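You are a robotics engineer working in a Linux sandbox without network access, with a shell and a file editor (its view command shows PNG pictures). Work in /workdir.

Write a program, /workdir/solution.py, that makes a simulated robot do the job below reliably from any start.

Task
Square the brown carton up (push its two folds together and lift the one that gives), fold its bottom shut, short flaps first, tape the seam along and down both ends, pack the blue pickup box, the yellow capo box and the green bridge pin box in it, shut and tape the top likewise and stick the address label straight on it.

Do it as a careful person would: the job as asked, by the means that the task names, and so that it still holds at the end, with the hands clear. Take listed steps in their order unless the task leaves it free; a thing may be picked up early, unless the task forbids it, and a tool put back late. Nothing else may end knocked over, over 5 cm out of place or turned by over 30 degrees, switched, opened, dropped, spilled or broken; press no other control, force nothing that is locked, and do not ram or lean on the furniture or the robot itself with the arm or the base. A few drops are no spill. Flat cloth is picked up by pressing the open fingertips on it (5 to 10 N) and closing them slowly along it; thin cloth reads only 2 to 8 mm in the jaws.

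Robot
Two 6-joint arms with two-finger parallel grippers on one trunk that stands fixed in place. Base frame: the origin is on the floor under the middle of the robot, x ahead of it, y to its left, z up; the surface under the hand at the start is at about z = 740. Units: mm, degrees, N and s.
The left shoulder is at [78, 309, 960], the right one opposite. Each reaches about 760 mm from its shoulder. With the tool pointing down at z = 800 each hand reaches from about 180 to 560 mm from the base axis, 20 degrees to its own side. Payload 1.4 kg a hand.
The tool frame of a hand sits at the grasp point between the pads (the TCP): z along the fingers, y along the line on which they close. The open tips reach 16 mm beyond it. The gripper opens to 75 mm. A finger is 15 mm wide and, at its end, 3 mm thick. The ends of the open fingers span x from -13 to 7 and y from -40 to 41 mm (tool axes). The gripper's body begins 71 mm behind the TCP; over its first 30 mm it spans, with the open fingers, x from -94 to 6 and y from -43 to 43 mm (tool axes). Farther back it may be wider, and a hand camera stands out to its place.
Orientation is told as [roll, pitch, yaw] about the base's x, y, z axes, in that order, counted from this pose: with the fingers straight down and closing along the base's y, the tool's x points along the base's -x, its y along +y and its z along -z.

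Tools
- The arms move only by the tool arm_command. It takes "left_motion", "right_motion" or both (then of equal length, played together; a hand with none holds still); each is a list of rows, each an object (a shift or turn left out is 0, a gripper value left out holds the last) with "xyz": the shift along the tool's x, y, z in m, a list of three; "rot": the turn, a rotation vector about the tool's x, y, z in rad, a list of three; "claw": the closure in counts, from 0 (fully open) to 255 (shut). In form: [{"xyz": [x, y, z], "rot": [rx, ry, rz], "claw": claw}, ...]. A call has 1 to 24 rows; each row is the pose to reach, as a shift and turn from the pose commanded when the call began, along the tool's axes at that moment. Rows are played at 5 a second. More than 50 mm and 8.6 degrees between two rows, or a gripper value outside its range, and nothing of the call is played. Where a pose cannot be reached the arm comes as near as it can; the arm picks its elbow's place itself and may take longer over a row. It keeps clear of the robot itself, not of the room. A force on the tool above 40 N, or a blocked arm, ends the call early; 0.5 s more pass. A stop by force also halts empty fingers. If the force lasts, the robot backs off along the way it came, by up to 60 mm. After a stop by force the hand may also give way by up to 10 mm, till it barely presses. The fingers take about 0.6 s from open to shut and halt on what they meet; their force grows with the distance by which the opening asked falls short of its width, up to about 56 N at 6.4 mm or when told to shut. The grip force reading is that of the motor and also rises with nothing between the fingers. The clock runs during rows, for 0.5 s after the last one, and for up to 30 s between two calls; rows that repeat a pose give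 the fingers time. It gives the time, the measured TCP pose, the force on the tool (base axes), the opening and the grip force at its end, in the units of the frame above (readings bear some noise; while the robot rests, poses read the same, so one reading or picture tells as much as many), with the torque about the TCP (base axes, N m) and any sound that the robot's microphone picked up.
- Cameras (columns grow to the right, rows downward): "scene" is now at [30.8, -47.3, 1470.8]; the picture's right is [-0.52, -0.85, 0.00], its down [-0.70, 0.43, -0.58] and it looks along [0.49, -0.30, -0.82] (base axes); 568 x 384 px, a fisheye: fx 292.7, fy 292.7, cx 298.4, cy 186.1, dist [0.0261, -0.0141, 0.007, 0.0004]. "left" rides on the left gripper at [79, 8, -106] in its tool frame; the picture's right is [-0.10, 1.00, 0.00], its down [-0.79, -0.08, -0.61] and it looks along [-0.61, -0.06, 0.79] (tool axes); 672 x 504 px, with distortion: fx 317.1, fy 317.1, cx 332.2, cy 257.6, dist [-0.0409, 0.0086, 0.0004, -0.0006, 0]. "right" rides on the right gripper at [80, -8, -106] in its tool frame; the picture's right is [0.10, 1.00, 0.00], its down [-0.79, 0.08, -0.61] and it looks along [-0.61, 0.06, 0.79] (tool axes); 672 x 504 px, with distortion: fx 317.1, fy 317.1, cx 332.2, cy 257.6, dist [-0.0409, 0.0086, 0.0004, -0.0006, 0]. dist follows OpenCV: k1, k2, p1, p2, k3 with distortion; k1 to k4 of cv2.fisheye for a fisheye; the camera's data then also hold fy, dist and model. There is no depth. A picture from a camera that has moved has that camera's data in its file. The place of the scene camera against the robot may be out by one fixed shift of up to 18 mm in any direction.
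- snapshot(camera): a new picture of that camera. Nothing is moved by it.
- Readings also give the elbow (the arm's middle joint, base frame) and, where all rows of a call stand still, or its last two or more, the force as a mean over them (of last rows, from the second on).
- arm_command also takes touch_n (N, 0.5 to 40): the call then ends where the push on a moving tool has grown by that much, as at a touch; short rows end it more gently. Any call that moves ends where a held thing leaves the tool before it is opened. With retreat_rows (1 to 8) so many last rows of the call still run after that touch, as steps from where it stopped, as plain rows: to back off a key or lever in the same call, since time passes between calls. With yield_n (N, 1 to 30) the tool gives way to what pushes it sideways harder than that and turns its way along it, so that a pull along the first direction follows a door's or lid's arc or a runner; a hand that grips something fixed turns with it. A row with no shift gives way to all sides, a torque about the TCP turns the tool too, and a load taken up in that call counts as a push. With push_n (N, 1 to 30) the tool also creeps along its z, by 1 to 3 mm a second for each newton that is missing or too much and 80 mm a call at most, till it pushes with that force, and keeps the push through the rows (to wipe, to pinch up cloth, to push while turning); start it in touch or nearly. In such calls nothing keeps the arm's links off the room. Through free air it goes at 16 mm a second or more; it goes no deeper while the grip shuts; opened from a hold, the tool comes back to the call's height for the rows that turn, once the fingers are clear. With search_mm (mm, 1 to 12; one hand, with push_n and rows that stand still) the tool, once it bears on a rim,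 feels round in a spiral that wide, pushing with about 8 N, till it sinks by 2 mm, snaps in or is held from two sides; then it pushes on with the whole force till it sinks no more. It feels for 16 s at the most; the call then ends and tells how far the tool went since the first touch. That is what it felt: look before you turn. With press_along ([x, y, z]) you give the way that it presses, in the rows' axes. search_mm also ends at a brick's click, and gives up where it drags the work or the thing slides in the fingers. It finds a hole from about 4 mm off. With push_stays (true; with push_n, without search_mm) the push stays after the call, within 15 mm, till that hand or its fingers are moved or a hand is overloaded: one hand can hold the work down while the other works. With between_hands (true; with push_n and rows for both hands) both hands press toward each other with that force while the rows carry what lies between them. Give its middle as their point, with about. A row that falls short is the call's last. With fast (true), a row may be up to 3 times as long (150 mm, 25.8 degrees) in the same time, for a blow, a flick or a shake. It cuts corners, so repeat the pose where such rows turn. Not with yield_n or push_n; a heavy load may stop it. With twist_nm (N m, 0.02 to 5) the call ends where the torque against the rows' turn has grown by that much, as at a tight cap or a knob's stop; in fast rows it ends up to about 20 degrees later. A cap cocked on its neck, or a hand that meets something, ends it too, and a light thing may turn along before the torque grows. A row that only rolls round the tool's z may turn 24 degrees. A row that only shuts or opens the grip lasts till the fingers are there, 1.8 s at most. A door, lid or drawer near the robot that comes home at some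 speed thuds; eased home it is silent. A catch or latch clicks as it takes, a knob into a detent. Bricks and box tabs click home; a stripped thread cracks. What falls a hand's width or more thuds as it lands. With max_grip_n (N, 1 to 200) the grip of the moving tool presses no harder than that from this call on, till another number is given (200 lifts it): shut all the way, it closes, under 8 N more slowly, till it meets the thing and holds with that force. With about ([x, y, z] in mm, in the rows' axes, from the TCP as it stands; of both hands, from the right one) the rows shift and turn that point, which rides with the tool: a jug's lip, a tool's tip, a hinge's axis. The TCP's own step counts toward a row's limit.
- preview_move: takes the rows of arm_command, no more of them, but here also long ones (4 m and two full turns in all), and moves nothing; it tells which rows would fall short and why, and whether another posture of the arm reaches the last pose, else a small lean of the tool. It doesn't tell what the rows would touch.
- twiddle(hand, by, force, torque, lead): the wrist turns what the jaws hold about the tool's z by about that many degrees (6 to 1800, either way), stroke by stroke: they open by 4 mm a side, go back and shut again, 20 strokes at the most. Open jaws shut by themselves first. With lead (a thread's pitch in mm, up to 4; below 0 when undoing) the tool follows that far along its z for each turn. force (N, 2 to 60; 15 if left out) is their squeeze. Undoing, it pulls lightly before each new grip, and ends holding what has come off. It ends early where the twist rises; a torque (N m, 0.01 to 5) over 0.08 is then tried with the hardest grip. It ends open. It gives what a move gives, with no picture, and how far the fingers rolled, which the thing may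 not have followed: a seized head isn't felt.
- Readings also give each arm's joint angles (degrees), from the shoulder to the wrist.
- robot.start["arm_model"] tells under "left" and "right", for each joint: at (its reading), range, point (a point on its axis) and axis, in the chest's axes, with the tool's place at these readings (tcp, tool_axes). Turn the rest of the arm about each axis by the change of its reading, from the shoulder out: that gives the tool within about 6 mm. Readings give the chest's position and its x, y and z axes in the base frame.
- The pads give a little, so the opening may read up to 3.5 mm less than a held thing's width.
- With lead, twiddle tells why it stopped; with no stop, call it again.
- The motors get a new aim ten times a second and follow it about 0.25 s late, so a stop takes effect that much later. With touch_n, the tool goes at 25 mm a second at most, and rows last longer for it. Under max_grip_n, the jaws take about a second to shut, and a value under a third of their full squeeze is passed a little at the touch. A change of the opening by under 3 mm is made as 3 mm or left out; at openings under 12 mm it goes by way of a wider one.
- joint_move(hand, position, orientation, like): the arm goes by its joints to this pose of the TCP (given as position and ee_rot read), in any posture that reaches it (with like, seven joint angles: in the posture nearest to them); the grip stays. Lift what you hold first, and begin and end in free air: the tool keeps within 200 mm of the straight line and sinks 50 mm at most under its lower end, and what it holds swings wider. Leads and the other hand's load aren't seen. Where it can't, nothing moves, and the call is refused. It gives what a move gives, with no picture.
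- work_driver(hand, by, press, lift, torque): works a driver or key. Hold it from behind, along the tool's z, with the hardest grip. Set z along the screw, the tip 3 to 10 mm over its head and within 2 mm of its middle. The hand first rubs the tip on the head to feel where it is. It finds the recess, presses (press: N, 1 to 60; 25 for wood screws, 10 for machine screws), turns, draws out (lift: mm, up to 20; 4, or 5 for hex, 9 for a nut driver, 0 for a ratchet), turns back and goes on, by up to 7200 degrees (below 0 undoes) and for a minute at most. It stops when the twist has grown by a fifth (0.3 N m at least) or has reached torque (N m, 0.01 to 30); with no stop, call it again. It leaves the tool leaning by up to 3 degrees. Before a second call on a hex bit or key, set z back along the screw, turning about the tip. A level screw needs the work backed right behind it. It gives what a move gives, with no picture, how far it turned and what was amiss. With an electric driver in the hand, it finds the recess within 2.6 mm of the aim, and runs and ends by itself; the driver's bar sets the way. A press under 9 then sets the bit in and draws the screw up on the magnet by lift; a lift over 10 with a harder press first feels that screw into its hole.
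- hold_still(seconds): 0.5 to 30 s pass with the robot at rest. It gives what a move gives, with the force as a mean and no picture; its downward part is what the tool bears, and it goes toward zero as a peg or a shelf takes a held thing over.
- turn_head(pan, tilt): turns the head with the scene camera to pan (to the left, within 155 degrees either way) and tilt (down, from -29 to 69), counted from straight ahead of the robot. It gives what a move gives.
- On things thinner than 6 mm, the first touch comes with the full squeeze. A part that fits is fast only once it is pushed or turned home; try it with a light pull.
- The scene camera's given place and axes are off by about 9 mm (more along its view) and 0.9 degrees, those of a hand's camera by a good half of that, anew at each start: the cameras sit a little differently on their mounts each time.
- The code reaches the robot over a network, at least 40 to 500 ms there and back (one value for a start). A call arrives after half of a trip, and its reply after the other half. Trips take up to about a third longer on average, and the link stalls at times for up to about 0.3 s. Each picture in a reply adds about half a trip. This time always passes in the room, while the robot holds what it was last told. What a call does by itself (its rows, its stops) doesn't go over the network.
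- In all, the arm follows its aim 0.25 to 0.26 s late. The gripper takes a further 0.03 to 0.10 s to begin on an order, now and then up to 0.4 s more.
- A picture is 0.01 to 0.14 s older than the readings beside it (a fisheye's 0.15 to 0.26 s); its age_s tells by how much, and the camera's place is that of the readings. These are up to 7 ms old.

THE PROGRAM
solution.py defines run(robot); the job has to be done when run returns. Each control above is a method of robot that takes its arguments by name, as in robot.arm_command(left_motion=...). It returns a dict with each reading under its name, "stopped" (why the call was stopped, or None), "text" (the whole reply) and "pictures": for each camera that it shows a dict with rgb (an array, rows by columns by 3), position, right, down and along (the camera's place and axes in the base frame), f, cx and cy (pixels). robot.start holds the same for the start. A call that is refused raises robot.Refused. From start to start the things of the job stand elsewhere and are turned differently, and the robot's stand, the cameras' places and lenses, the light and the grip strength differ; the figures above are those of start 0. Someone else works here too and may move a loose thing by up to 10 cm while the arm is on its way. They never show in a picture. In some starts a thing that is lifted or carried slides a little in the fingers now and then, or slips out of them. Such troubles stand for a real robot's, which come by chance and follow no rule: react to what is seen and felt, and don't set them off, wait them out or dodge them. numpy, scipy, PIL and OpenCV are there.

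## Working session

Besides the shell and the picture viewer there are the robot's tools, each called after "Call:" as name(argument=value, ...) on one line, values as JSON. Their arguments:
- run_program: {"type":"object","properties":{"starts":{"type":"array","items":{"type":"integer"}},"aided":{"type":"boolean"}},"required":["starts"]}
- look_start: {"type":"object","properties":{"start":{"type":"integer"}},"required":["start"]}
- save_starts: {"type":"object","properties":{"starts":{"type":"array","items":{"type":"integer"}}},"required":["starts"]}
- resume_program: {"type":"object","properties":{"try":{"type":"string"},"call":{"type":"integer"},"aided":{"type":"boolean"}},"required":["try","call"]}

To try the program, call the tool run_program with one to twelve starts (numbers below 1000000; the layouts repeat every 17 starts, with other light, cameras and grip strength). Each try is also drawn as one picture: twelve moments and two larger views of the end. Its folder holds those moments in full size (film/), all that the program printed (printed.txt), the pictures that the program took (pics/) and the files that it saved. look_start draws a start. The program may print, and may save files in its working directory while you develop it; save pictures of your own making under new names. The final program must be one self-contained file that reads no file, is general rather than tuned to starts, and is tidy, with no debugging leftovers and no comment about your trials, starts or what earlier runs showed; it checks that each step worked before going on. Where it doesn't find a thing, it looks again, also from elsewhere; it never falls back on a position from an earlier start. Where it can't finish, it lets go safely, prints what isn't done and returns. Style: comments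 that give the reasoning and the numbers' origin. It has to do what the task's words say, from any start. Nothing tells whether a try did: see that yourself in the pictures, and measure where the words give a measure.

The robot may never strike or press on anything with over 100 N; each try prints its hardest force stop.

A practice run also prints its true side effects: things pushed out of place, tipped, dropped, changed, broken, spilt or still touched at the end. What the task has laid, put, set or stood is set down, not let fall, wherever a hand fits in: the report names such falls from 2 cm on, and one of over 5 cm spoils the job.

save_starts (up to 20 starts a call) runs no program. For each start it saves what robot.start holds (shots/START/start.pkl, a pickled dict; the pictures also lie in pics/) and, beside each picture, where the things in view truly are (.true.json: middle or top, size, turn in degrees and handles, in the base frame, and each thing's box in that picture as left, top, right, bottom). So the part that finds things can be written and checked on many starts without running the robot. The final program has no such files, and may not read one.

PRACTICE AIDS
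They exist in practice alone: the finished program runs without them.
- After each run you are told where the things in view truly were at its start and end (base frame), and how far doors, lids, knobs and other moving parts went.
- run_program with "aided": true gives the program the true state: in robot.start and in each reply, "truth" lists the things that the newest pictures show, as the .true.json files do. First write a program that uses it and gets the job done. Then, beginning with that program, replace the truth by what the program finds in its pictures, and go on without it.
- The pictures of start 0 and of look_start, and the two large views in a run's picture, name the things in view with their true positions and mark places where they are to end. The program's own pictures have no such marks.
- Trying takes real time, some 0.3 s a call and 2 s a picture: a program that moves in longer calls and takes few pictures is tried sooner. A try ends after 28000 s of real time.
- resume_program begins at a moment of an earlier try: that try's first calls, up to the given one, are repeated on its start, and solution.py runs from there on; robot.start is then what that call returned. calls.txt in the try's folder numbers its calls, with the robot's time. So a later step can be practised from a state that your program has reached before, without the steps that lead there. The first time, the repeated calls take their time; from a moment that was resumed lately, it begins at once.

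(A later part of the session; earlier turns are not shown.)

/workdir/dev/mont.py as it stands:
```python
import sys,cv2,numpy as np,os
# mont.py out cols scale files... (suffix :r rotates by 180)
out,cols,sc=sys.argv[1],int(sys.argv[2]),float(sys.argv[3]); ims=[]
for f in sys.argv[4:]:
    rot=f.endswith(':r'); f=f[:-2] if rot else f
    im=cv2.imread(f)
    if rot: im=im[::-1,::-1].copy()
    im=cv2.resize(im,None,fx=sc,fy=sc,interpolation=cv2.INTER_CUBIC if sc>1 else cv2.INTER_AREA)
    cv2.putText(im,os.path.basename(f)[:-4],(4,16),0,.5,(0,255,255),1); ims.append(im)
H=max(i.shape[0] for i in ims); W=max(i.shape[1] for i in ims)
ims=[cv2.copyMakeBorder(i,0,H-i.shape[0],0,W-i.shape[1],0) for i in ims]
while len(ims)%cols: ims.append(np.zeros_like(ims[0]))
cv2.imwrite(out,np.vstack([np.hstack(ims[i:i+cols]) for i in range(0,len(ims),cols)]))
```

```bash
cd /workdir; cat src/e_bench.py
```

```text
# ------------------------------------------------------- the robot at its bench

STATION = 816.0     # from the station's left border to its right one
# Rounds of looks for things that have gone missing: the hand, its camera's place, and the point to look at.
SEARCH = ((("left", (330, 160, 1130), (500, 20, 760)), ("right", (350, -480, 1120), (480, -440, 760))),
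          (("right", (330, -560, 1120), (400, -640, 760)), ("left", (270, 60, 1120), (330, 0, 760))),
          (("right", (430, -520, 1100), (600, -520, 760)), ("left", (420, 120, 1100), (600, 60, 760))))


def stowed(arm):
    """A pose beside the trunk, from which the arm hides nothing of the table."""
    return Pose([90, -560 * arm.side, 950], rpy(0, 0, -120 if arm.side > 0 else 85))


def lookout(arm):
    """A pose from which a hand's camera sees the carton from its side, and the head's camera sees past the arm."""
    sight = ((200, -460, 1070), (430, -260, 930), -20) if arm.side > 0 else ((200, 220, 1120), (430, -160, 880), -60)
    return aimed(*sight, arm)


def is_at(arm, refuge):
    return max(arm.goal.apart(refuge(arm))) < 15


def leaning(toward, by, camera):
    """Tool axes with the fingers leaning from straight down, and the camera on the given side."""
    return axes(sind(by) * unit(toward) - cosd(by) * Z, np.asarray(camera, float))


def touching(spot, inward, R):
    """The pose at which the foremost edge of the shut fingertips meets a face at this spot."""
    return tip_at(spot - (abs(inward @ R[:, :2]) @ [7.5, 3]) * inward, R)


def poking(spot, way, R, width=0):
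    """The pose at which the fingertips' foremost corner, going this way, is at the spot."""
    return tip_at(spot - R[:, :2] @ (np.sign(way @ R[:, :2]) * [7.5, 3 + width / 2]), R)


def off_place(carton, goal):
    """How far the carton is from the goal, in mm; a degree counts as three."""
    return max(np.linalg.norm((carton.middle - goal.middle)[:2]), 3 * abs(yaw_of(carton.R) - yaw_of(goal.R)))


class Bench:
    """What is known of the things on the table, the looks that keep it true, and moves that keep clear of them."""

    def __init__(self, robot):
        self.body = Body(robot)
        self.left, self.right = self.body.arms
        self.carton = self.expected = None      # as last seen, and as the step under way is to leave it
        self.taped = set()                      # its ends that are
        self.boxes, self.packed = {}, {}        # the boxes on the table; those in the carton, in its axes
        self.gun = self.gun_home = self.held = None     # held: the gun's pose in the right hand, while it is there
        self.label = self.stuck = None          # the label on its feeder, and on the carton
        self.smoothed = False
        self.feeder = self.leaflet = None
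        self.failed_grasps = []                 # of the gun, where it lies awkwardly
        self.dead_ends = []                     # places of the carton from which the step at hand was out of reach
        self.eases = {}                         # how well the carton can be taped at the places tried so far
        self.front = self.border = None         # x of the table's edge, y of the station's left border

    def other(self, arm):
        return self.left if arm is self.right else self.right

    def shape(self, arm, width=None):
        return Shape(arm, arm.width if width is None else width, arm.load)

    def things(self, without=()):
        """Blocks for all that stands in the station, other than the carton and what is in it."""
        named = {**self.boxes, "feeder": self.feeder, "leaflet": self.leaflet, "label": self.label and round_label(self.label)}
        blocks = [block for name, block in named.items() if block and name not in without]
        return blocks + (gun_blocks(self.gun) if self.gun and not self.held and "gun" not in without else [])

    def neighbours(self):
        """Blocks for the stations on both sides: low things from just beyond the borders, and leaflets like ours."""
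        sides = ((self.border, 1), (self.border - STATION, -1))
        return ([Block([self.front + 300, y + 230 * out, TABLE + 25], np.eye(3), [600, 400, 50]) for y, out in sides] +
                [Block([self.leaflet.p[0], y + 280 * out, self.leaflet.p[2]], rot_z(-90) @ rot_x(-27), [500, 60, 297]) for y, out in sides])

    def around(self, carton=None, without=(), other=None):
        """The obstacles: the things, the carton (as it is, or as given) and maybe another arm."""
        return Obstacles(self.things(without) + self.neighbours() + (carton or self.carton).blocks(without), other)

    # ---------------------------------------------------------------- moving

    def travel(self, goals, widths=None, exact=True, preferred=()):
        """Takes arms by free ways to their goals, one after the other."""
        for arm, goal in goals.items():
            other = self.other(arm)
            shape = self.shape(arm, max((widths or {}).get(arm, 0), arm.width))

            def way():
                return route(shape, self.around(other=(self.shape(other), other.goal)), arm.goal, goal, preferred)

            for refuge, idle in ((lookout, other in list(goals)[1:]), (stowed, is_at(other, lookout))):
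                if idle and Obstacles([], (self.shape(other), other.goal)).spare(shape, goal) < (-3 if refuge is lookout else 25):
                    self.travel({other: refuge(other)}, exact=False)
            if max(arm.goal.apart(goal)) > 3 or widths:
                arm.trim = np.zeros(6)
                try:
                    rows = way()
                except Trouble:
                    if not is_at(other, lookout):
                        raise
                    self.travel({other: stowed(other)}, exact=False)
                    rows = way()
                self.body.play({arm: rows + rows[-1:]}, widths)
        if exact:
            self.body.settle(*goals)

    def out_first(self):
        """The arms in the order in which they withdraw: a stowed one might else bar the other's way."""
        return sorted(self.body.arms, key=lambda arm: is_at(arm, stowed))

    def approach(self, poses, widths, recheck=None):
        """Brings hands just short of a thing, looks whether it is still there, and corrects them by what is seen.

        poses is a function that gives each hand's pose from what is known at the time.
        """
        self.travel(poses(), widths, exact=False)
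        (recheck or self.recheck_carton)(self.glance(*poses()))
        self.body.move(poses(), speed=60)
        self.body.settle(*poses())

    def seize(self, arm, what, least, most, **options):
        """Shuts the jaws, and makes sure by their opening that the thing is between them."""
        self.body.grip({arm: 0}, **options)
        if arm.width > most:
            self.body.grip({arm: 0})
        DEV.note('seize', what, arm.width, self.body.reply[arm.name + '_grip_force'])  #dev
        if not least <= arm.width <= most:
            raise Trouble(f"the {arm.name} hand has no proper hold of the {what}")

    def draw_nearer(self, name, block, recheck):
        """Reaches over a thing that is too far off to be taken, hooks the fingertips behind it, and draws it in.

        block is a function that gives its block as last seen. Returns the shift.
        """
        body, box, around, options = self.body, block(), self.around(without=[name]), []
        others = self.things([name]) + self.carton.blocks()

        def hook(by, depth, out, aside, lean, spin):
            """The pose at which the fingers, 8 mm thick, bear on the upper edge of a face, and reach so far past it."""
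            box, R = block(), leaning(rot_z(aside) @ out, lean, -out) @ rot_z(spin)
            return tip_at(box.p + (abs(out @ box.R) @ box.half + 8 / cosd(lean) - by) * out + box.half[2] * Z + depth * R[:, 2], R)

        for face, by in itertools.product((0, 90, 180, 270), (100, 70, 40)):
            out = box.R @ rot_z(face) @ X
            if out[0] > 0.55 and min(room_between([Block(box.p - t * by * out, box.R, 2 * box.half)], others) for t in (0.5, 1)) > 6:
                for arm, gap, *how in itertools.product(body.arms, (10, 5), [out], (0, 20, -20), (20, 27, 34, 41, 48), (0, 90, -90)):
                    width = 0 if how[3] else box.half[0 if face % 180 else 1]       # two fingertips side by side keep it straight
                    options.append((1 - by * out[0] / 80 - gap / 25 + abs(how[1]) / 60 + how[2] / 100 + abs(how[3]) / 300, self.shape(arm, width),
                                    [(hook(*step, *how), around) for step in ((-gap, 16), (-gap, -25), (by, 16))], (arm, width, gap, by, *how)))
        arm, width, gap, by, *how = best_of(options, "reach behind the " + name, -0.7)
        self.approach(lambda: {arm: hook(-gap, -25, *how)}, {arm: width}, recheck)
        body.move({arm: hook(-gap, 16, *how)}, speed=30)
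        body.move({arm: [hook(*step, *how) for step in ((by, 16), (by - 10, 10), (by - 10, -25))]}, speed=40)
        return -by * how[0]

    # ---------------------------------------------------------------- looking

    def glance(self, *arms):
        return [self.body.look(name) for name in ("scene", *(arm.name for arm in arms))]

    def look_from(self, arm, eyes, target):
        """A list with a picture of the target from the first of the eyes that the hand's camera gets to, or an empty one."""
        other = self.other(arm)
        shape, around = self.shape(arm), self.around(other=(self.shape(other), other.goal))
        for eye, roll in itertools.product(eyes, (0, 30, -30, 60, -60)):
            pose = aimed(eye, target, roll, arm)
            if arm.room(pose) > 6 and around.spare(shape, pose) > 20:
                self.travel({arm: pose}, exact=False)
                return [self.body.look(arm.name)]
        return []

    def survey(self):
        """Calibrates the arms and cameras, and finds everything."""
        body = self.body
        body.take(body.robot.turn_head(pan=-15, tilt=55))
        body.play({arm: arm.swing(arm.goal, stowed(arm)) for arm in body.arms})
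        views = [body.look("scene")]
        for arm in body.arms:
            for sight in SURVEY[arm.name]:
                pose = aimed(*sight, arm)
                body.play({arm: arm.swing(arm.goal, pose) + [pose]})
                views.append(body.look(arm.name))
            body.play({arm: arm.swing(arm.goal, stowed(arm))})
        spots = calibrate(body, views)
        self.carton = Carton([400, -150, TABLE + CARD], rot_z(-90), 2)
        self.update(views, guess=True)
        # The pictures alone leave the height of it all open by some millimetres; the table settles it.
        heights = [box.p[2] - box.half[2] for box in self.boxes.values()] + [self.carton.lowest - 1]
        error = (np.median(heights) - TABLE) * Z
        body.head = (body.head[0] - error @ views[0].given.R, body.head[1])
        for arm in body.arms:
            arm.shift = arm.shift - error
            arm.goal = arm.pose
        for view in views:
            view.p = view.p - error
        self.update(views)
        self.leaflet = find_leaflet(spots - error, views)
        self.front, self.border = find_station(views, self.things())
        DEV.surveyed(self, error)  #dev

    def update(self, views, guess=False):
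        """Finds all things anew. Returns the names of those that don't show, which are taken to be where they were."""
        carton = find_carton(views, [like for like in (self.carton, self.expected) if like], self.taped, self.things(), guess)
        self.carton, self.expected = carton or self.carton, None if carton else self.expected
        walls, found = self.carton.blocks(), {"carton": carton}
        for name in BOXES:
            if name not in self.packed:
                found[name] = find_box(views, name, walls + self.things([name]), self.boxes.get(name))
                self.boxes.update({name: found[name]} if found[name] else {})
        found["gun"] = find_gun(views, walls + self.things(["gun"]), self.gun)
        self.gun = found["gun"] or self.gun
        self.gun_home = self.gun_home or self.gun
        if 1 in self.taped:
            self.stuck = find_stuck_label(views, self.carton, self.things()) or self.stuck
        if not self.stuck:
            found["label"] = find_label(views, walls + self.things(["feeder", "label"]), self.label)
            self.label = found["label"] or self.label
            self.feeder = self.label and feeder_under(self.label)
        return [name for name, thing in found.items() if not thing]

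    def watch(self, thoroughly=False):
        """Steps back and looks at the station from three sides; if that won't do, from more."""
        self.travel({arm: lookout(arm) for arm in self.out_first()}, exact=False)
        self.body.pin_down()
        views = self.glance(*self.body.arms)
        if thoroughly or "carton" in self.update(views) or not (self.gun and self.label and len({*self.boxes, *self.packed}) == len(BOXES)):
            for looks in SEARCH:
                for name, eye, target in looks:
                    arm = getattr(self, name)
                    views += self.look_from(arm, [np.add(eye, [back, 0, 0]) for back in (0, -50, -100)], target)
                    self.travel({arm: lookout(arm)}, exact=False)
                missing = self.update(views)
                if not missing:
                    break
            if "carton" in missing or not self.gun:
                raise Trouble(f"the {' and the '.join(missing)} can't be seen")
        DEV.watched(self, 'watch')  #dev
        return views

    def recheck_carton(self, views, strict=True):
        """Corrects the carton's place by pictures from close by."""
        hand = self.right.pose
        carried = gun_blocks(Pose(hand.p + hand.R @ self.held.p, hand.R @ self.held.R)) if self.held else []
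        carton, share = fit_carton(views, self.carton, self.taped, self.things() + carried, 6)
        shift = np.linalg.norm(carton.middle - self.carton.middle)
        DEV.note('recheck', round(share, 2), carton.middle - self.carton.middle)  #dev
        if share > SURE - 0.1 and shift < 22:
            self.carton = carton
        elif strict:
            raise Trouble("the carton is not where it was")
        DEV.watched(self, 'close')  #dev

    def spot(self, carton, ys, yaws, hardship=lambda carton: 0, without=()):
        """A free place for the standing carton, near to where the arms work best.

        ys and yaws give that place at 350, 410 and 470 mm from the robot.
        """
        things, places = self.things(["leaflet", *without]), []
        for x, shift, twist in itertools.product(range(345, 500, 12), range(-45, 61, 15), (0, -4, 4, -8, 8)):
            y, yaw = (np.interp(x, (350, 410, 470), values) for values in (ys, yaws))
            places.append((abs(x - 415) / 150 + max(0, 362 - x) / 20 + abs(shift) / 70 + abs(twist) / 20, x, y + shift, yaw + twist))
        best = (np.inf, None)
        for cost, *place in sorted(places):
            if cost < best[0]:
                there = carton.placed(*place)
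                cost += sum(max(0, 1.5 - off_place(there, bad) / 25) for bad in self.dead_ends)
                cost += max(0, self.front - 5 - min(there.wall(side).skin()[:, 0].min() for side in there.SIDES)) / 12
            if cost < best[0]:
                cost += max(0, 14 - room_between(there.blocks(), [self.leaflet])) / 5 + max(0, 40 - room_between(there.blocks(), things)) / 35
            if cost < best[0]:
                best = min(best, (cost + hardship(there), there), key=lambda found: found[0])
        DEV.note('dry spot', round(best[0], 2), brief(best[1], False))  #dev
        return best[1]
```

```bash
cd /workdir; sed -n 1,175p src/g_tape.py
```

```text
# ------------------------------------------------------------------ taping

# Places on a strip, in mm from the middle of the seam: just short of the carton's edge, just round it, and the end.
TOP = LONG / 2 + CARD - 10
WALL = TOP + 10 + np.pi / 2 * ROLLER + 12
FOOT = WALL - 12 + LEG
LAST_LEAN = 46      # of the gun on its way down; below 41 degrees the blade bears on the wall, and cuts


def shut(carton):
    return carton.bent({(side, carton.upper_end): 90 for side in Carton.SIDES})


def fingertips(carton, s, w, above, force, lean, heading, roll):
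    """The left hand's pose with its fingertips on the shut face, s mm along the seam and w mm behind it."""
    way = carton.way
    toward, tip = -rot_z(heading) @ way, carton.middle + s * way + w * np.cross(way, Z) + (FACE + above) * Z
    return touching(tip, -Z, leaning(toward, lean, -toward) @ rot_z(roll)).pushing(-force * Z, tip)


def shifted_gun(gun, by, degrees):
    """The gun, shifted, and turned about its middle, as it lies flat there."""
    R = rot_z(yaw_of(gun.R) + degrees)
    return Pose((gun.p + by + (gun.R - R) @ GUN_MIDDLE) * [1, 1, 0] + (TABLE + 28) * Z, R)


def propped(gun):
    return gun.R[2, 2] < cosd(5)


def gun_offset(gun, goal):
    return (goal.p - gun.p + (goal.R - gun.R) @ GUN_MIDDLE) * [1, 1, 0], wrap(yaw_of(goal.R) - yaw_of(gun.R))


def gun_apart(gun, goal):
    """How far the gun is from the goal, in mm; a degree counts as two."""
    shift, degrees = gun_offset(gun, goal)
    return max(np.linalg.norm(shift), 2 * abs(degrees))


def tape_shown(views, carton, others):
    """Which share of its right leg, of the seam and of its left leg shows tape; None for a part that is hidden.

    The tape has the hue of the bare card beside it, but twice its saturation; at 70 degrees from
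    straight on, 1.25 times, and beyond that its sheen hides it.
    """
    shares = []
    for first, last in ((-WALL - 20, -WALL + 7), (-TOP, TOP + 1), (WALL - 6, WALL + 21)):
        roller, press = np.array([on_seam(carton, s) for s in np.arange(first, last, 5)]).transpose(1, 0, 2)
        spots = (roller + (ROLLER - 1) * press)[:, None] + np.array([-12, 0, 12, -50, 50])[:, None] * np.cross(carton.way, Z)
        shown, taped = np.zeros((2, len(spots)), bool)
        for view in views:
            seen, saturation = view.sees(spots, carton.blocks() + others), sample(view.colours[1].astype(np.float32), view.pixels(spots))
            if seen[:, 3:].sum() > 3:
                taped |= seen[:, :3].all(1) & (saturation[:, :3].mean(1) > 1.14 * np.median(saturation[:, 3:][seen[:, 3:]]))
                shown |= taped | seen[:, :3].all(1) & (unit(spots.mean((0, 1)) - view.p) @ press[0] > cosd(68))
        shares.append(taped[shown].mean() if shown.sum() > 2 else None)
        DEV.note('      tape', shown.sum(), taped.sum())  #dev
    return shares


class Taper(Folder):
    """The steps with the tape gun."""

    def recheck_gun(self, views):
        gun = find_gun(views, self.carton.blocks(), self.gun)
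        if not gun or np.linalg.norm(gun_offset(self.gun, gun)[0]) > 20:
            raise Trouble("the gun is not where it was")
        self.gun = gun
        DEV.watched(self, 'gun')  #dev

    def at_handle(self, gun, up=0.0):
        """The right hand's pose for taking the gun, with the camera toward its head: only so can the wrist stand it up."""
        return wielding(gun_in_tool(SLANT), gun.p + up * Z, gun.R)

    def gun_room(self, gun):
        return min(self.right.room(self.at_handle(gun, up)) for up in (0, 80))

    def gun_roll(self):
        """A block round the roll, with one face toward the right arm."""
        middle = self.gun.p + self.gun.R @ ROLL
        return Block(middle, axes(Z, middle - self.right.base), [2 * ROLL_RADIUS, 2 * ROLL_RADIUS, 48])

    def gun_spot(self):
        """A place for the gun that is out of the carton's way, and at which the wrist can turn round to take it."""
        upright = self.carton.folded(90).placed(0, 0, 0, UPRIGHT)
        cartons = [self.carton, self.spot_for_long_flaps(upright, ["gun"]), self.spot_for_tape(upright, ["gun"])]
        near, spots = self.things(["gun"]) + [carton.wall(side) for carton in cartons for side in carton.SIDES], []
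        if self.carton.square < 20:     # the right hand needs room to lean beside the flat carton's fold
            near.append(Block(self.carton.at(LONG / 2 + WIDE + 12), self.carton.R, [24, TALL, 60]))
        for start, dx, dy in itertools.product({self.gun, self.gun_home}, range(-180, 91, 30), range(-150, 61, 30)):
            turned = (shifted_gun(start, np.array([dx, dy, 0]), degrees) for degrees in range(0, 100, 3))
            spots += itertools.islice((gun for gun in turned if self.gun_room(gun) > (3 if gun_apart(gun, self.gun) < 1 else 8)), 1)

        def cost(gun):
            far = gun_apart(self.gun, gun)
            return (far / 300 + 0.3 * (far > 1) + max(0, 50 - room_between(gun_blocks(gun), near)) / 30 +
                    max(0, 10 - room_between(gun_blocks(gun), self.neighbours())) / 8 +
                    max(0, self.front + 75 - (gun.p + gun.R @ GUN_MIDDLE)[0]) / 10)
        if not spots:
            raise Unreachable("no way to take the gun")
        DEV.note('dry', 'gun spot', gun_offset(self.gun, min(spots, key=cost)), round(min(map(cost, spots)), 2))  #dev
        return min(spots, key=cost)

    def shift_gun(self, goal):
        """Moves the gun by its handle, as far toward the goal as the arm can follow. It is dragged where the way is free."""
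        body, arm = self.body, self.right
        shape, things = self.shape(arm, 50), self.things(["gun"]) + self.carton.blocks()

        def way(end):
            shift, degrees = gun_offset(self.gun, end)
            return [shifted_gun(self.gun, t * shift, t * degrees) for t in np.linspace(0, 1, 7)]

        def grasp(gun, up, along, flip, pitch, roll):
            R = gun.R @ rot_z(flip) @ rpy(roll, pitch, 0)
            return Pose(gun.p + gun.R @ [along, *HANDLE[1:]] + up * unit(Z - R[:, 2]), R)

        def stations(gun):
            around = Obstacles(things + self.neighbours()[2:] + gun_blocks(gun)[1:])
            return lambda how: [(grasp(gun, up, *how), around) for up in (0, 60)]

        grasps, here, options = [], stations(self.gun), []
        for how in itertools.product((-185, -205, -230, -260), (0, 180), range(-60, 61, 12), (0, 12, -12, 24, -24, 36, -36)):
            found = ease(shape, here(how), -0.5)
            if found > -0.5:
                astray = max(0, self.border - STATION - grasp(self.gun, 0, *how).p[1])      # among the neighbour's things
                grasps.append((max(0, 0.5 - found) + (-185 - how[0]) / 250 + abs(how[2]) / 200 + abs(how[3]) / 20 + astray / 40 +
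                               0.4 * (self.failed_grasps.count(how[:2]) + self.failed_grasps.count(how[1:3])), how))
        shift, degrees = gun_offset(self.gun, goal)
        for shifted, turned in itertools.product((1, 0.75, 0.5, 0.25), (1, 0.7, 0.35, 0)):
            end = shifted_gun(self.gun, shifted * shift, turned * degrees)
            rooms, there = [room_between(gun_blocks(gun), things) for gun in way(end)], stations(end)
            blocked = min(rooms) < min(rooms[0] - 3, 0)
            for cost, how in sorted(grasps)[:40] if rooms[-1] > min(rooms[0] - 3, 0) else ():
                carried = (blocked or propped(self.gun)) and how[0] == -185 and abs(how[3]) < 20      # held near its middle, it can be
                if carried or not blocked:
                    cost += gun_apart(end, goal) / 60 + blocked + 2 * (propped(self.gun) and not carried)
                    drag = [(grasp(gun, 0, *how), there(how)[0][1]) for gun in ([] if carried else way(end)[1:-1])]
                    options.append((cost, shape, there((*how[:3], 0) if carried else how) + drag, (end, carried, *how)))
        try:
            end, carried, *how = best_of(options, "move the gun")
        except Unreachable:
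            shift = self.draw_nearer("gun", self.gun_roll, self.recheck_gun)
            self.gun = shifted_gun(self.gun, shift, 0)
            return
        self.failed_grasps += [tuple(how[:2]), tuple(how[1:3])]     # until it has come off
        self.approach(lambda: {arm: grasp(self.gun, 60, *how)}, {arm: 50}, self.recheck_gun)
        take = grasp(self.gun, 0, *how)
        body.move({arm: take}, speed=50)
        self.seize(arm, "gun", 16, 38 if how[3] else 27, max_grip_n=14 if how[3] and not carried else 200)      # rolled jaws tip it up
        if carried:
            square = grasp(self.gun, 0, *how[:3], 0)
            self.hold_gun(Pose((self.gun.p - square.p) @ square.R, square.R.T @ self.gun.R))
            body.move({arm: [take, take.shifted(70 * Z)]}, speed=60)
            self.gun = end
            self.put_gun_down()
        else:
            body.move({arm: [grasp(gun, 0, *how).pushing(2 * Z) for gun in way(end)[1:]] + [grasp(end, 0, *how)]}, speed=50, spin=20)
            body.grip({arm: 50}, max_grip_n=200)
            body.move({arm: grasp(end, 60, *how)}, speed=80)
            self.gun = end
        self.failed_grasps = []

    def hold_gun(self, held):
        self.held, arm = held, self.right
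        arm.load, arm.weight, arm.weight_at = gun_balls(held), GUN_WEIGHT, held.p + held.R @ GUN_MIDDLE

    def recheck_hold(self, strict=True):
        """Follows the gun as it slides in the jaws. Beyond 3 cm its roll leaves the picture, and it has to be taken anew."""
        held = find_gun_in_hand(self.body.look("right"), self.right.pose, self.held)
        self.hold_gun(held or self.held)
        if strict and (not held or np.linalg.norm(held.p + held.R @ HANDLE) > 30):
            raise Trouble("the gun has slipped in the jaws")
```

```bash
cd /workdir; ls runs/112_start84/v04[4-7]*.jpg | tr '\n' ' '; dev/py dev/mont.py tmp/m.jpg 3 0.7 $(ls runs/112_start84/v04[4-6]*.jpg | head -6)
```

```text
runs/112_start84/v0448s.jpg runs/112_start84/v0449l.jpg runs/112_start84/v0450r.jpg runs/112_start84/v0452l.jpg runs/112_start84/v0455r.jpg runs/112_start84/v0458r.jpg runs/112_start84/v0461l.jpg runs/112_start84/v0464r.jpg runs/112_start84/v0467l.jpg runs/112_start84/v0470s.jpg runs/112_start84/v0471r.jpg runs/112_start84/v0477s.jpg runs/112_start84/v0478l.jpg runs/112_start84/v0479r.jpg 
```

View /workdir/tmp/m.jpg

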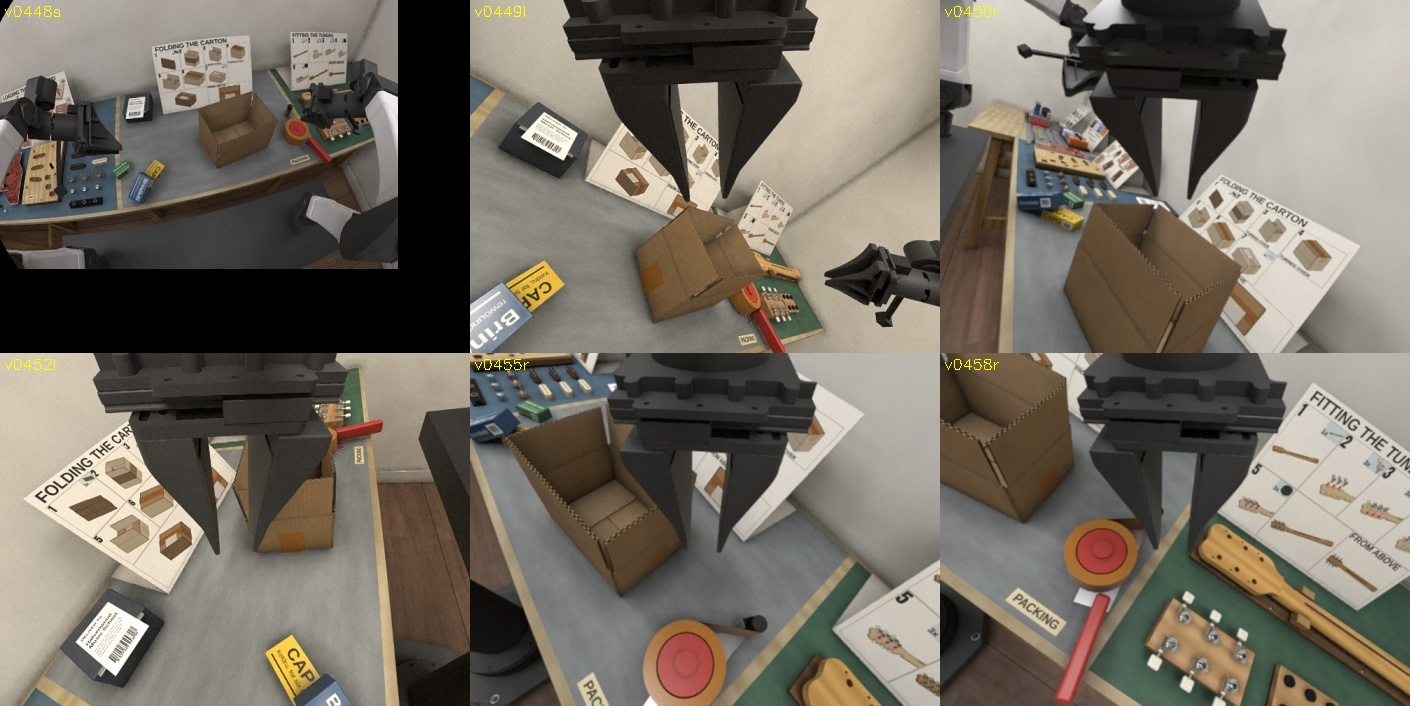

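```bash
cd /workdir; cat src/d_things.py
```

```text
# ------------------------------------------------------------ finding the things
# Each finder returns what it found, or None. near is where the thing was last; without it, or if the
# thing is no longer there, the whole of the area is searched.

BOXES = {"blue pickup box": (100, 52, 36), "yellow capo box": (95, 48, 28), "green bridge pin box": (70, 42, 26)}
LABEL, LABEL_HEIGHT = (76, 114, 0.2), 75.0
AREA = ((170, -800), (800, 350))    # what the arms reach of the table
SURE = 0.6      # a fit is believed if this share of its rim is seen; true ones have 0.8 or more, false ones 0.4


def yaw_of(R):
    return atan2d(R[1, 0], R[0, 0])


def find_box(views, name, others, near=None, floor=TABLE):
    """A box standing on any of its faces, with x along its length and z up."""
    paint, size = name.split()[0], BOXES[name]

    def place(sides, starts, rise=2.0):
        def model(x):
            return [Block([x[0], x[1], floor + sides[2] / 2 + x[3]], rot_z(x[2]), sides)]
        x, share = best_fit(model, ([*start, 0] for start in starts), [7, 7, 14, rise], views, [paint], others, 7)
        DEV.note('box', name, sides, x, round(share, 2))  #dev
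        return share, model(x)[0] if share else None

    best = place(2 * near.half, [[*near.p[:2], yaw_of(near.R)]]) if near else (0, None)
    for i, j, k in ((0, 1, 2), (0, 2, 1), (1, 2, 0)):
        if best[0] < 0.75:
            sides = (size[i], size[j], size[k])
            plan = [Block([0, 0, floor + sides[2] / 2], np.eye(3), sides)]
            starts = candidates(views, paint, plan, *AREA, np.arange(0, 180, 12), others, 3)
            best = max(best, place(sides, starts), key=lambda found: found[0])
    return best[1] if best[0] > SURE else None


def loose_flaps(carton, taped):
    """The flaps that are neither taped down nor under the carton."""
    return [key for key in carton.flaps if key[1] not in taped and carton.flap(*key).p[2] > TABLE + 45]


def fit_carton(views, like, taped, others, wide):
    """The carton near the one given, up to about wide mm and half as many degrees off; and its share."""
    flaps = loose_flaps(like, taped)

    def carton(x):
        bent = Carton(like.p, like.R, x[4], {**like.flaps, **dict(zip(flaps, x[5:]))})
        return bent.set_down(x[:2], rot_z(x[2]) @ rot_x(like.roll), x[3])

    shear = 0.2 if like.square < 8 else 1.0 if taped else 0.6 * wide
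    x, share = fit(lambda x: carton(x).blocks(), [*like.middle[:2], yaw_of(like.R), 0, like.square, *map(like.flaps.get, flaps)],
                   [wide, wide, wide / 2.5, 1.5, shear] + [4] * len(flaps), views, ["card"], others, 12)
    return carton(x), share


def evidence(views, carton, others):
    """How well the carton's edges show. One within it may fail to, where both its sides are lit alike; its rim can't."""
    total = 0.0
    for outline in (Outline(view, carton.blocks(), others, 12) for view in views):
        if len(outline.block):
            seen = outline.edges(["card"], 2, 1)[1][:, 0]
            total += np.where(outline.rim, np.interp(seen, (0.05, 0.3), (-2.5, 1)), np.interp(seen, (0.08, 0.3), (-1, 1))).sum()
    return total


def flap_angle(views, carton, key, others):
    """The angle of a flap at which the carton's edges show best; where little shows, it stays as expected."""
    return max(np.arange(-12.0, 101, 4),
               key=lambda angle: evidence(views, carton.bent({key: angle}), others) - min(abs(angle - carton.flaps[key]) / 4, 10))


def find_carton(views, likes, taped, others, anywhere=False):
    """The carton, in one of the states that are expected, else shifted or rolled over."""
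    def refined(like, wide):
        carton, share = fit_carton(views, like, taped, others, wide)
        if share > 0.3:
            for key in loose_flaps(carton, taped):
                if key[1] == carton.upper_end and carton.roll in (UPRIGHT, BOTTOM_UP):
                    carton = carton.bent({key: flap_angle(views, carton, key, others)})
            carton, share = fit_carton(views, carton, taped, others, 5)
        DEV.note('carton', round(share, 2), carton.middle, carton.roll)  #dev
        return carton, share

    def elsewhere(like):
        skin = (np.vstack([block.skin() for block in like.blocks()]) - like.middle * [1, 1, 0]) @ rot_z(yaw_of(like.R))
        low, high = np.percentile(skin, (5, 92), axis=0)
        plan = [Block((low + high) / 2, np.eye(3), high - low)]
        return [like.placed(*place) for place in candidates(views, "card", plan, (200, -450), (680, 150), np.arange(-135, -30, 9), others, 2)]

    def guesses():
        """Cartons to start from, how far off each may be, and by how much its share must be better to count."""
        if not anywhere:
            yield from ((like, 10, 0) for like in likes)
        yield from ((guess, 10, 0) for like in likes for guess in elsewhere(like))
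        yield from ((like, 25, 0) for like in likes)
        last = likes[-1]
        if last.roll == LYING and not taped:
            yield from ((guess, 10, 0.05) for square in (2, 30, 55, 80) for guess in elsewhere(last.folded(square)))
        if last.square > 50:
            yield from ((guess, 10, 0.15) for roll in (90, 180, 270) for guess in elsewhere(last.placed(0, 0, -90, last.roll + roll)))

    best, merit = None, 0.0
    for guess, wide, doubt in guesses():
        if merit > 0.8 - doubt:
            break
        carton, share = refined(guess, wide)
        if share > SURE and share - doubt > merit:
            best, merit = carton, share - doubt
    if best and taped == {-1} and max(best.flaps[side, 1] for side in best.SIDES) < 25:
        # With its top flaps straight, it has the same outline when it is rolled half round.
        twin = best.bent({(side, 1): 0 for side in best.SIDES}).set_down(best.middle + (FLAP - CARD) * best.R[:, 1], best.R @ rot_x(180))
        twin, _ = fit_carton(views, twin, taped, others, 8)
        best = max(best, twin, key=lambda carton: evidence(views, carton, others))
    return best


def gun_marks(gun):
    """What the fits know of the gun: the top of its roll, hub, knob and roller, and the handle."""
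    def at(x, y, z):
        return gun.p + gun.R @ [x, y, z]
    return [Disc(at(*ROLL[:2], 24), gun.R, 53), Disc(at(*ROLL[:2], 24.5), gun.R, 37), Disc(at(*ROLL[:2], 28.5), gun.R, 13.8),
            Disc(at(1, 0, 24.5), gun.R, ROLLER), Block(at(-228, 33, 0), gun.R, [130, 21, 29])]


GUN_PAINTS = ["card", "red", "red", "dark", "red"]


def find_gun(views, others, near=None):
    """The gun lying on its plate: flat, or else propped up on something."""
    def lying(x):
        R = rot_z(x[2]) @ rot_y(x[4]) @ rot_x(x[5])
        lowest = min((R @ [along, across, -28])[2] for along, across in ((12, 0), (-60, 90), (-150, 90), (-160, 20)))
        return Pose([*x[:2] - (R @ ROLL)[:2], TABLE - lowest + x[3]], R)

    @functools.cache
    def anywhere():
        red = [Block([0, 0, TABLE + 45], np.eye(3), [62, 62, 1]), Block([-126, -27, 0], np.eye(3), [130, 24, 1])]
        return list(candidates(views, "red", red, *AREA, np.arange(-180, 180, 8), others, 3))

    def starts(tilts):
        if near:
            yield [*(near.p + near.R @ ROLL)[:2], yaw_of(near.R), 0, *Rotation.from_matrix(near.R).as_euler("ZYX", True)[1:] * (len(tilts) > 1)]
        yield from ([*start, 0, *tilt] for start in anywhere() for tilt in tilts)

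    best, merit = None, SURE
    for tilts, loose, doubt in (([(0, 0)], [7, 7, 4, 2, 0.1, 0.1], 0), ([(12, 0), (6, 10), (6, -10), (-8, 0)], [10, 10, 5, 4, 7, 7], 0.12)):
        if merit < 0.78:
            x, share = best_fit(lambda x: gun_marks(lying(x)), starts(tilts), loose, views, GUN_PAINTS, others, 7, 0.7)
            DEV.note('gun', x, round(share, 2))  #dev
            if share > merit + (doubt if best else 0):
                best, merit = lying(x), share
    return best


def find_gun_in_hand(view, hand, near):
    """The gun's pose in the frame of the hand, whose jaws leave it free to slide and to turn between them."""
    def held(x):
        R = near.R @ rot_y(x[3])
        return Pose(near.p + near.R @ (HANDLE + x[:3]) - R @ HANDLE, R)

    x, share = best_fit(lambda x: gun_marks(Pose(hand.p + hand.R @ held(x).p, hand.R @ held(x).R)),
                        ([slid, 0, 0, degrees] for slid in (0, 20, -20, 40, 60, 80, 100) for degrees in (0, 10, -10)),
                        [6, 1, 4, 5], [view], GUN_PAINTS, step=4, ample=SURE)
    DEV.note('      held', x, round(share, 2))  #dev
    return held(x) if share > SURE - 0.2 else None


def find_label(views, others, near=None):
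    """The label on its feeder, with y pointing away from its free end."""
    def model(x):
        return [Block([x[0], x[1], TABLE + LABEL_HEIGHT + x[3]], rot_z(x[2]), LABEL)]

    def starts():
        if near:
            yield [*near.p[:2], yaw_of(near.R), 0]
        for start in candidates(views, "white", model([0, 0, 0, 0]), (420, -150), AREA[1], np.arange(-150, -29, 8), others, 3):
            yield [*start, 0]

    x, share = best_fit(model, starts(), [6, 6, 5, 2], views, ["white"], others, 7)
    DEV.note('label', x, round(share, 2))  #dev
    return model(x)[0] if share > SURE + 0.1 else None


def find_stuck_label(views, carton, others):
    """The label on the top of the shut carton."""
    def model(x):
        return [Block(carton.middle + [x[0], x[1], FACE + 0.5], rot_z(yaw_of(carton.R) + 90 + x[2]), LABEL)]

    x, share = best_fit(model, ([*s * carton.way[:2], 0] for s in (0, 25, -25)), [8, 8, 5], views, ["white"], others, 7)
    DEV.note('stuck label', x, round(share, 2))  #dev
    return model(x)[0] if share > SURE else None


def feeder_under(label):
    return Block(label.at(y=27, z=-LABEL_HEIGHT / 2), label.R, [120, 118, LABEL_HEIGHT])


def round_label(label):
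    """A block round the label's free end, which sticks to whatever brushes it."""
    return Block(label.at(y=-32, z=-3), label.R, [LABEL[0] + 16, 60, 26])


def find_leaflet(spots, views):
    """The leaflet behind the carton. Its plane, leaning back by 27 degrees, holds most of the raised spots."""
    spots = spots[(spots[:, 2] > TABLE + 20) & (spots[:, 0] > 400) & (spots[:, 1] < 250) & (spots[:, 1] > -650)]
    best = (0, None, None)
    for yaw in np.arange(-120, -60, 1.0):
        depth = spots @ rot_z(yaw) @ rot_x(-27)[:, 1]
        on = abs(depth - depth[:, None]) < 4
        best = max(best, (on.sum(1).max(), yaw, spots[on[on.sum(1).argmax()]]), key=lambda found: found[0])
    _, yaw, on = best
    across, depth = np.median(on @ rot_z(yaw) @ rot_x(-27), 0)[:2]

    def model(x):
        R = rot_z(yaw) @ rot_x(-27)
        middle = R @ [across + x[0], depth + x[1], (TABLE + 133 - depth * R[2, 1]) / R[2, 2]]
        return [Block(middle, rot_z(x[2]) @ R, [420, 2, 297])]

    x, share = best_fit(model, ([shift, 0, 0] for shift in (40, 80, 0, 120)), [20, 3, 2], views, ["white"], step=25, ample=0.6)
    DEV.note('leaflet', x, round(share, 2))  #dev
    return model(x)[0]


def find_station(views, others):
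    """x of the table's front edge and y of the station's left border, from the blue mat beyond that border."""
    blue, cells = from_above(views, "blue mat", TABLE, (130, -50), (620, 500), others)
    along = np.median(blue[cells[:, 0, 0] > 400], 0)
    j = 5 + np.argmax([np.minimum(along[j:j + 5], 0.6).mean() - along[:j].max() - along[j - 5:j].mean() for j in range(5, len(along) - 5)])
    strip = blue[:, j + 1:j + 5].mean(1)
    i = np.argmax(np.convolve(strip, np.ones(6) / 6, "valid") > 0.4)
    return cells[i, 0, 0] - 12, cells[0, j, 1] - 10
```

```bash
cd /workdir; for f in runs/09[1-9]_*/log.txt runs/1[01]*/log.txt; do awk -v f=$f '/^== /{s=$0} /TROUBLE.*left the tool|TROUBLE.*slipped/{print f, s, "|", $1, $3,$4,$5,$6,$7,$8}' $f; done | sed 's/runs.//; s/.log.txt//' | cut -c1-150; ls -d runs/09[1-9]_* runs/1[01]* | wc -l
```

```text
091_start2 == 585 pack the yellow capo box #2 (685 s) | 599 stopped in row 5 (right hand):
093_start10 == 71 square the carton up #1 (140 s) | 92 a finger has slipped off its
099_start18 == 718 tape the top #1 (1270 s) | 731 stopped in row 7 (right hand):
099_start23 == 289 tape the bottom #1 (655 s) | 305 stopped in row 24 (right hand):
099_start24 == 495 tape the bottom #3 (1005 s) | 510 stopped in row 13 (right hand):
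104_start43 == 440 pack the blue pickup box #1 (713 s) | 450 stopped in row 4 (right hand):
105_start54 == 439 pack the blue pickup box #2 (656 s) | 451 stopped in row 4 (right hand):
105_start58 == 511 pack the yellow capo box #2 (816 s) | 520 stopped in row 6 (right hand):
106_start52 == 478 pack the blue pickup box #1 (716 s) | 488 stopped in row 4 (right hand):
112_start84 == 426 pack the blue pickup box #1 (654 s) | 438 stopped in row 8 (left hand):
102
```

```bash
cd /workdir; cat src/c_sight.py; grep -E "^(43[0-9]) " runs/112_start84/trace.txt | cut -c1-150
```

```text
# ------------------------------------------------------- fitting models to pictures

class Disc(Block):
    """A round face; what it hides is taken to be a square within it."""
    ROUND = 1.5     # its radius over half of that square's side

    def __init__(self, centre, R, radius):
        super().__init__(centre, R, [2 * radius / self.ROUND] * 2 + [0.2])


def contour(block, eye, step):
    """Points of a block's outline as seen from the eye (in its half sizes), and the line's direction there."""
    if isinstance(block, Disc):
        angles = np.linspace(0, 360, int(10 * block.half[0] / step) + 4)[1:]
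        return (block.ROUND * np.column_stack([cosd(angles), sind(angles), 0 * angles]),
                np.column_stack([-sind(angles), cosd(angles), 0 * angles]))
    eye, points, ways = (eye - block.p) @ block.R, [np.zeros((0, 3))], [np.zeros((0, 3))]
    for i, j, k in ((0, 1, 2), (1, 2, 0), (2, 0, 1)):
        n = int(2 * block.half[i] / step)
        for a, b in itertools.product((-1, 1), repeat=2) if n else ():
            if (a * eye[j] > block.half[j]) != (b * eye[k] > block.half[k]):     # just one of its faces shows
                line = np.zeros((n, 3))
                line[:, i], line[:, j], line[:, k] = (2 * np.arange(n) + 1) / n - 1, a, b
                points.append(line)
                ways.append(np.eye(3)[[i] * n])
    return np.vstack(points), np.vstack(ways)


class Outline:
    """The points on the edges of some blocks that a view shows; rim marks those against the background."""

    def __init__(self, view, blocks, others, step, only=None):
        chosen = range(len(blocks)) if only is None else [only]
        found = [contour(blocks[k], view.p, step) for k in chosen]
        self.view, self.block = view, np.repeat(chosen, [len(local) for local, _ in found])
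        self.local, way = (np.vstack(part) for part in zip(*found))
        points = self.points(blocks)
        keep = view.sees(points, [*blocks, *others])
        self.block, self.local, way, points = self.block[keep], self.local[keep], way[keep], points[keep]
        p, R, _ = (part[self.block] for part in stacked(blocks))
        out = np.cross(np.einsum("nij,nj->ni", R, way), points - view.p)
        out *= (np.sign((out * (points - p)).sum(1)) / np.linalg.norm(out, axis=1))[:, None]
        self.rim = np.isinf(reach_into(view.p, points + 2.5 * out, blocks))
        self.pixels = view.pixels(points)
        along = view.pixels(points + np.einsum("nij,nj->ni", R, way)) - self.pixels
        normal = along[:, ::-1] * [1, -1] / np.linalg.norm(along, axis=1, keepdims=True)
        self.normal = normal * np.sign((normal * (view.pixels(points + out) - self.pixels)).sum(1, keepdims=True))

    def points(self, blocks):
        p, R, half = (part[self.block] for part in stacked(blocks))
        return p + np.einsum("nij,nj->ni", R, half * self.local)

    def shifts(self, blocks):
        """By how many pixels the edges move outward if the blocks are placed so."""
        return ((self.view.pixels(self.points(blocks)) - self.pixels) * self.normal).sum(1)

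    def edges(self, paints, reach, most=5):
        """The likeliest edges across each point: how far out they are (pixels), and their merit (0 to 1)."""
        across = np.arange(-reach - 4, reach + 5)
        line = self.pixels[:, None] + across[:, None] * self.normal[:, None]
        colour = sum(sample(self.view.rgb.astype(np.float32), line + k * self.normal[:, None, ::-1] * [1, -1])
                     for k in (-1.5, 0, 1.5)) / 3
        slope = np.linalg.norm(colour[:, 2:] - colour[:, :-2], axis=2) / 2
        slope, before, after = slope[:, 3:-3], slope[:, 2:-4], slope[:, 4:-2]
        level = colour.mean(2)
        contrast = (slope / (10 + (level[:, 2:-6] + level[:, 6:-2]) / 2)) ** 2
        paint = np.choose(self.block[:, None] % len(paints), [self.view.paint(name, line) for name in paints])
        inside, outside = np.maximum(paint[:, :-8], paint[:, 2:-6]), np.minimum(paint[:, 6:-2], paint[:, 8:])
        fits = np.where(self.rim[:, None], 0.2 * inside + 0.8 * np.maximum(inside - outside, 0), 0.5 * inside) + 0.05
        # Grain and the flutes' stripes make slopes of 2 % a pixel; a true edge has 5 % or more.
        merit = (slope >= before) * (slope > after) * fits * contrast / (contrast + 0.05 ** 2)
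        merit *= sample(self.view.clear, line[:, 4:-4]) == 255
        where = across[4:-4] + (after - before) / (2 * np.maximum(2 * slope - before - after, 1e-6))
        best = np.argsort(-merit, axis=1)[:, :most]
        return np.take_along_axis(np.clip(where, -reach, reach), best, 1), np.take_along_axis(merit, best, 1)


STRAY = 0.04    # the merit of "no edge here": weaker edges count for little


def fit(model, x, spread, views, paints, others=(), step=9.0):
    """The parameters at which a model's blocks agree best with the edges in the views.

    spread is how far they may be from x. Also returns the share of its rim that is then seen, from 0 to 1.
    """
    x, spread, n = np.array(x, float), np.array(spread, float), len(x)
    first, chance = x, np.random.default_rng(0)
    for share, starts in ((1, 24), (0.25, 6), (0.05, 1)):
        blocks = model(x)
        outlines = [o for o in (Outline(view, blocks, others, step) for view in views) if len(o.block) > 3]
        if not outlines:
            return x, 0.0
        trials = [model(x + 0.01 * change) for change in np.diag(spread)]
        rates, found = [], []
        for k, outline in enumerate(outlines):
            # Each picture may be out by a shift of its own: a hand's camera by 0.15 degrees and 0.7 mm.
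            far = np.linalg.norm(outline.points(blocks) - outline.view.p, axis=1, keepdims=True)
            rate = np.zeros((len(outline.block), n + 2 * len(outlines)))
            rate[:, :n] = np.column_stack([outline.shifts(trial) for trial in trials]) / 0.01
            rate[:, n + 2 * k:n + 2 * k + 2] = outline.normal * (np.hypot(0.8, 220 / far) if outline.view.arm else 0.5)
            rates.append(rate)
            wide = np.percentile(np.linalg.norm(rate[:, :n], axis=1), 80)
            found.append(outline.edges(paints, int(min(4 + 2 * share * wide, 60))))
        rate, (where, merit) = np.vstack(rates), (np.vstack(part) for part in zip(*found))
        prior = np.r_[(first - x) / spread, np.zeros(2 * len(outlines))]
        moves = np.zeros((starts, len(prior)))
        moves[1:, :n] = chance.normal(0, 0.9 * share, (starts - 1, n))
        loose = share * np.linalg.norm(rate[:, :n], axis=1)
        for part in (0.5, 0.35, 0.25, 0.17, 0.12, 0.08, 0.05, 0.03, 0.01, 0, 0):   # expectation maximisation, ever stricter
            blur = (part * loose) ** 2 + 0.8 ** 2
            miss = where - (moves @ rate.T)[..., None]
            belief = merit * np.exp(-miss ** 2 / (2 * blur[:, None]))
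            total = STRAY + belief.sum(2)
            weight = 0.2 / (blur * total)       # neighbouring points err alike, so five count as one
            normal = (rate.T * (weight * belief.sum(2))[:, None]) @ rate + np.eye(len(prior))
            moves = np.linalg.solve(normal, ((weight * (belief * where).sum(2)) @ rate + prior)[..., None])[..., 0]
        best = np.argmax(0.2 * np.log(total).sum(1) - ((moves - prior) ** 2).sum(1) / 2)
        x = x + spread * moves[best, :n]
    rim = np.concatenate([outline.rim for outline in outlines])
    DEV.fitted = outlines, moves[best, n:].reshape(-1, 2), total[best] > 0.2, np.sqrt(np.diag(np.linalg.inv(normal[best])))[:n] * spread  #dev
    return x, (total[best][rim] > 0.2).sum() / (rim.sum() + 4)


def from_above(views, paint, height, low, high, others=(), step=5.0):
    """A map of a colour on a level plane, as the mean of the views; and the places of its cells."""
    cells = np.stack(np.meshgrid(*map(np.arange, low, high, (step, step)), [height], indexing="ij"), -1)[:, :, 0]
    seen = [view.sees(cells, others) for view in views]
    found = sum(sees * view.paint(paint, view.pixels(cells)) for view, sees in zip(views, seen))
    return (found / np.maximum(sum(seen), 1)).astype(np.float32), cells


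def candidates(views, paint, blocks, low, high, yaws, others=(), most=4, step=5.0):
    """Places (x, y, yaw) at which a colour fills the ground plan of some blocks, and ends round it."""
    reach = int(max(np.linalg.norm(block.p[:2]) + np.linalg.norm(block.half[:2]) for block in blocks) / step) + 6
    # Seen at a slant, a thing smears over any one plane; only its plan is covered both high up and low down.
    (upper, cells), (lower, _) = (from_above(views, paint, blocks[0].p[2] + up * blocks[0].half[2], np.subtract(low, step * reach),
                                             np.add(high, step * reach), others, step) for up in (0.8, -0.8))
    plan = np.minimum(upper, lower)
    grid, scores = np.stack(np.mgrid[-reach:reach + 1, -reach:reach + 1, :1], -1)[:, :, 0] * step, []
    for yaw in yaws:
        inside = np.any([(abs((grid @ rot_z(yaw) - block.p * [1, 1, 0]) @ block.R) <= block.half).all(2) for block in blocks], 0)
        ring = cv2.dilate(inside.astype(np.uint8), np.ones((9, 9), np.uint8)) - inside
        scores.append(cv2.matchTemplate(plan, (inside / inside.sum() - ring / ring.sum()).astype(np.float32), cv2.TM_CCORR))
    scores, places = np.array(scores), []
    for _ in range(most):
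        k, i, j = np.unravel_index(scores.argmax(), scores.shape)
        if scores[k, i, j] > 0.12:
            places.append([*cells[i + reach, j + reach, :2], yaws[k]])
        scores[max(k - 1, 0):k + 2, max(i - 4, 0):i + 5, max(j - 4, 0):j + 5] = -1
    return places


def best_fit(model, starts, spread, views, paints, others=(), step=9.0, ample=0.8):
    """The best of the fits from several starts, which are tried until one is ample."""
    best = (None, 0.0)
    for start in starts:
        found = fit(model, start, spread, views, paints, others, step)
        if 0.25 < found[1] <= ample:        # partly on the thing; from there, the rest may be in reach
            found = max(found, fit(model, found[0], spread, views, paints, others, step), key=lambda found: found[1])
        best = max(best, found, key=lambda found: found[1])
        if best[1] > ample:
            break
    return best
430 l tip [277 240 819] err [-2 1 -2] 1d want [0 0 0] F [0 0 1] read [0 -1 0] w66 lag3 |
431 l tip [277 240 819] err [-2 1 -2] 1d want [0 0 0] F [0 0 1] read [0 -1 -1] w66 lag3 |
432 l tip [277 240 819] err [4 -1 2] 1d want [0 0 0] F [0 0 -2] read [0 -1 -1] w66 lag6 |
433 l tip [277 240 819] err [-2 0 -1] 0d want [0 0 0] F [0 0 1] read [0 0 0] w66 lag6 |
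434 l tip [277 240 819] err [-1 0 0] 0d want [0 0 0] F [0 0 -1] read [-2 0 0] w66 lag2 |
435 l tip [277 240 764] err [-3 1 0] 0d want [0 0 0] F [0 0 -1] read [0 1 1] w66 lag3 |
436 l tip [277 240 764] err [-3 2 -2] 1d want [0 0 0] F [0 0 0] read [2 0 2] w52 lag2 |
437 l tip [277 240 819] err [-1 1 0] 0d want [0 0 0] F [0 0 0] read [0 0 -2] w52 lag7 |
438 l tip [333 -10 817] err [-8 110 11] 31d want [0 0 0] F [-12 -14 11] read [1 0 0] w3 lag111 |
439 l tip [325 100 828] err [0 0 0] 0d want [0 0 0] F [0 0 0] read [0 0 0] w0 lag0 |
```

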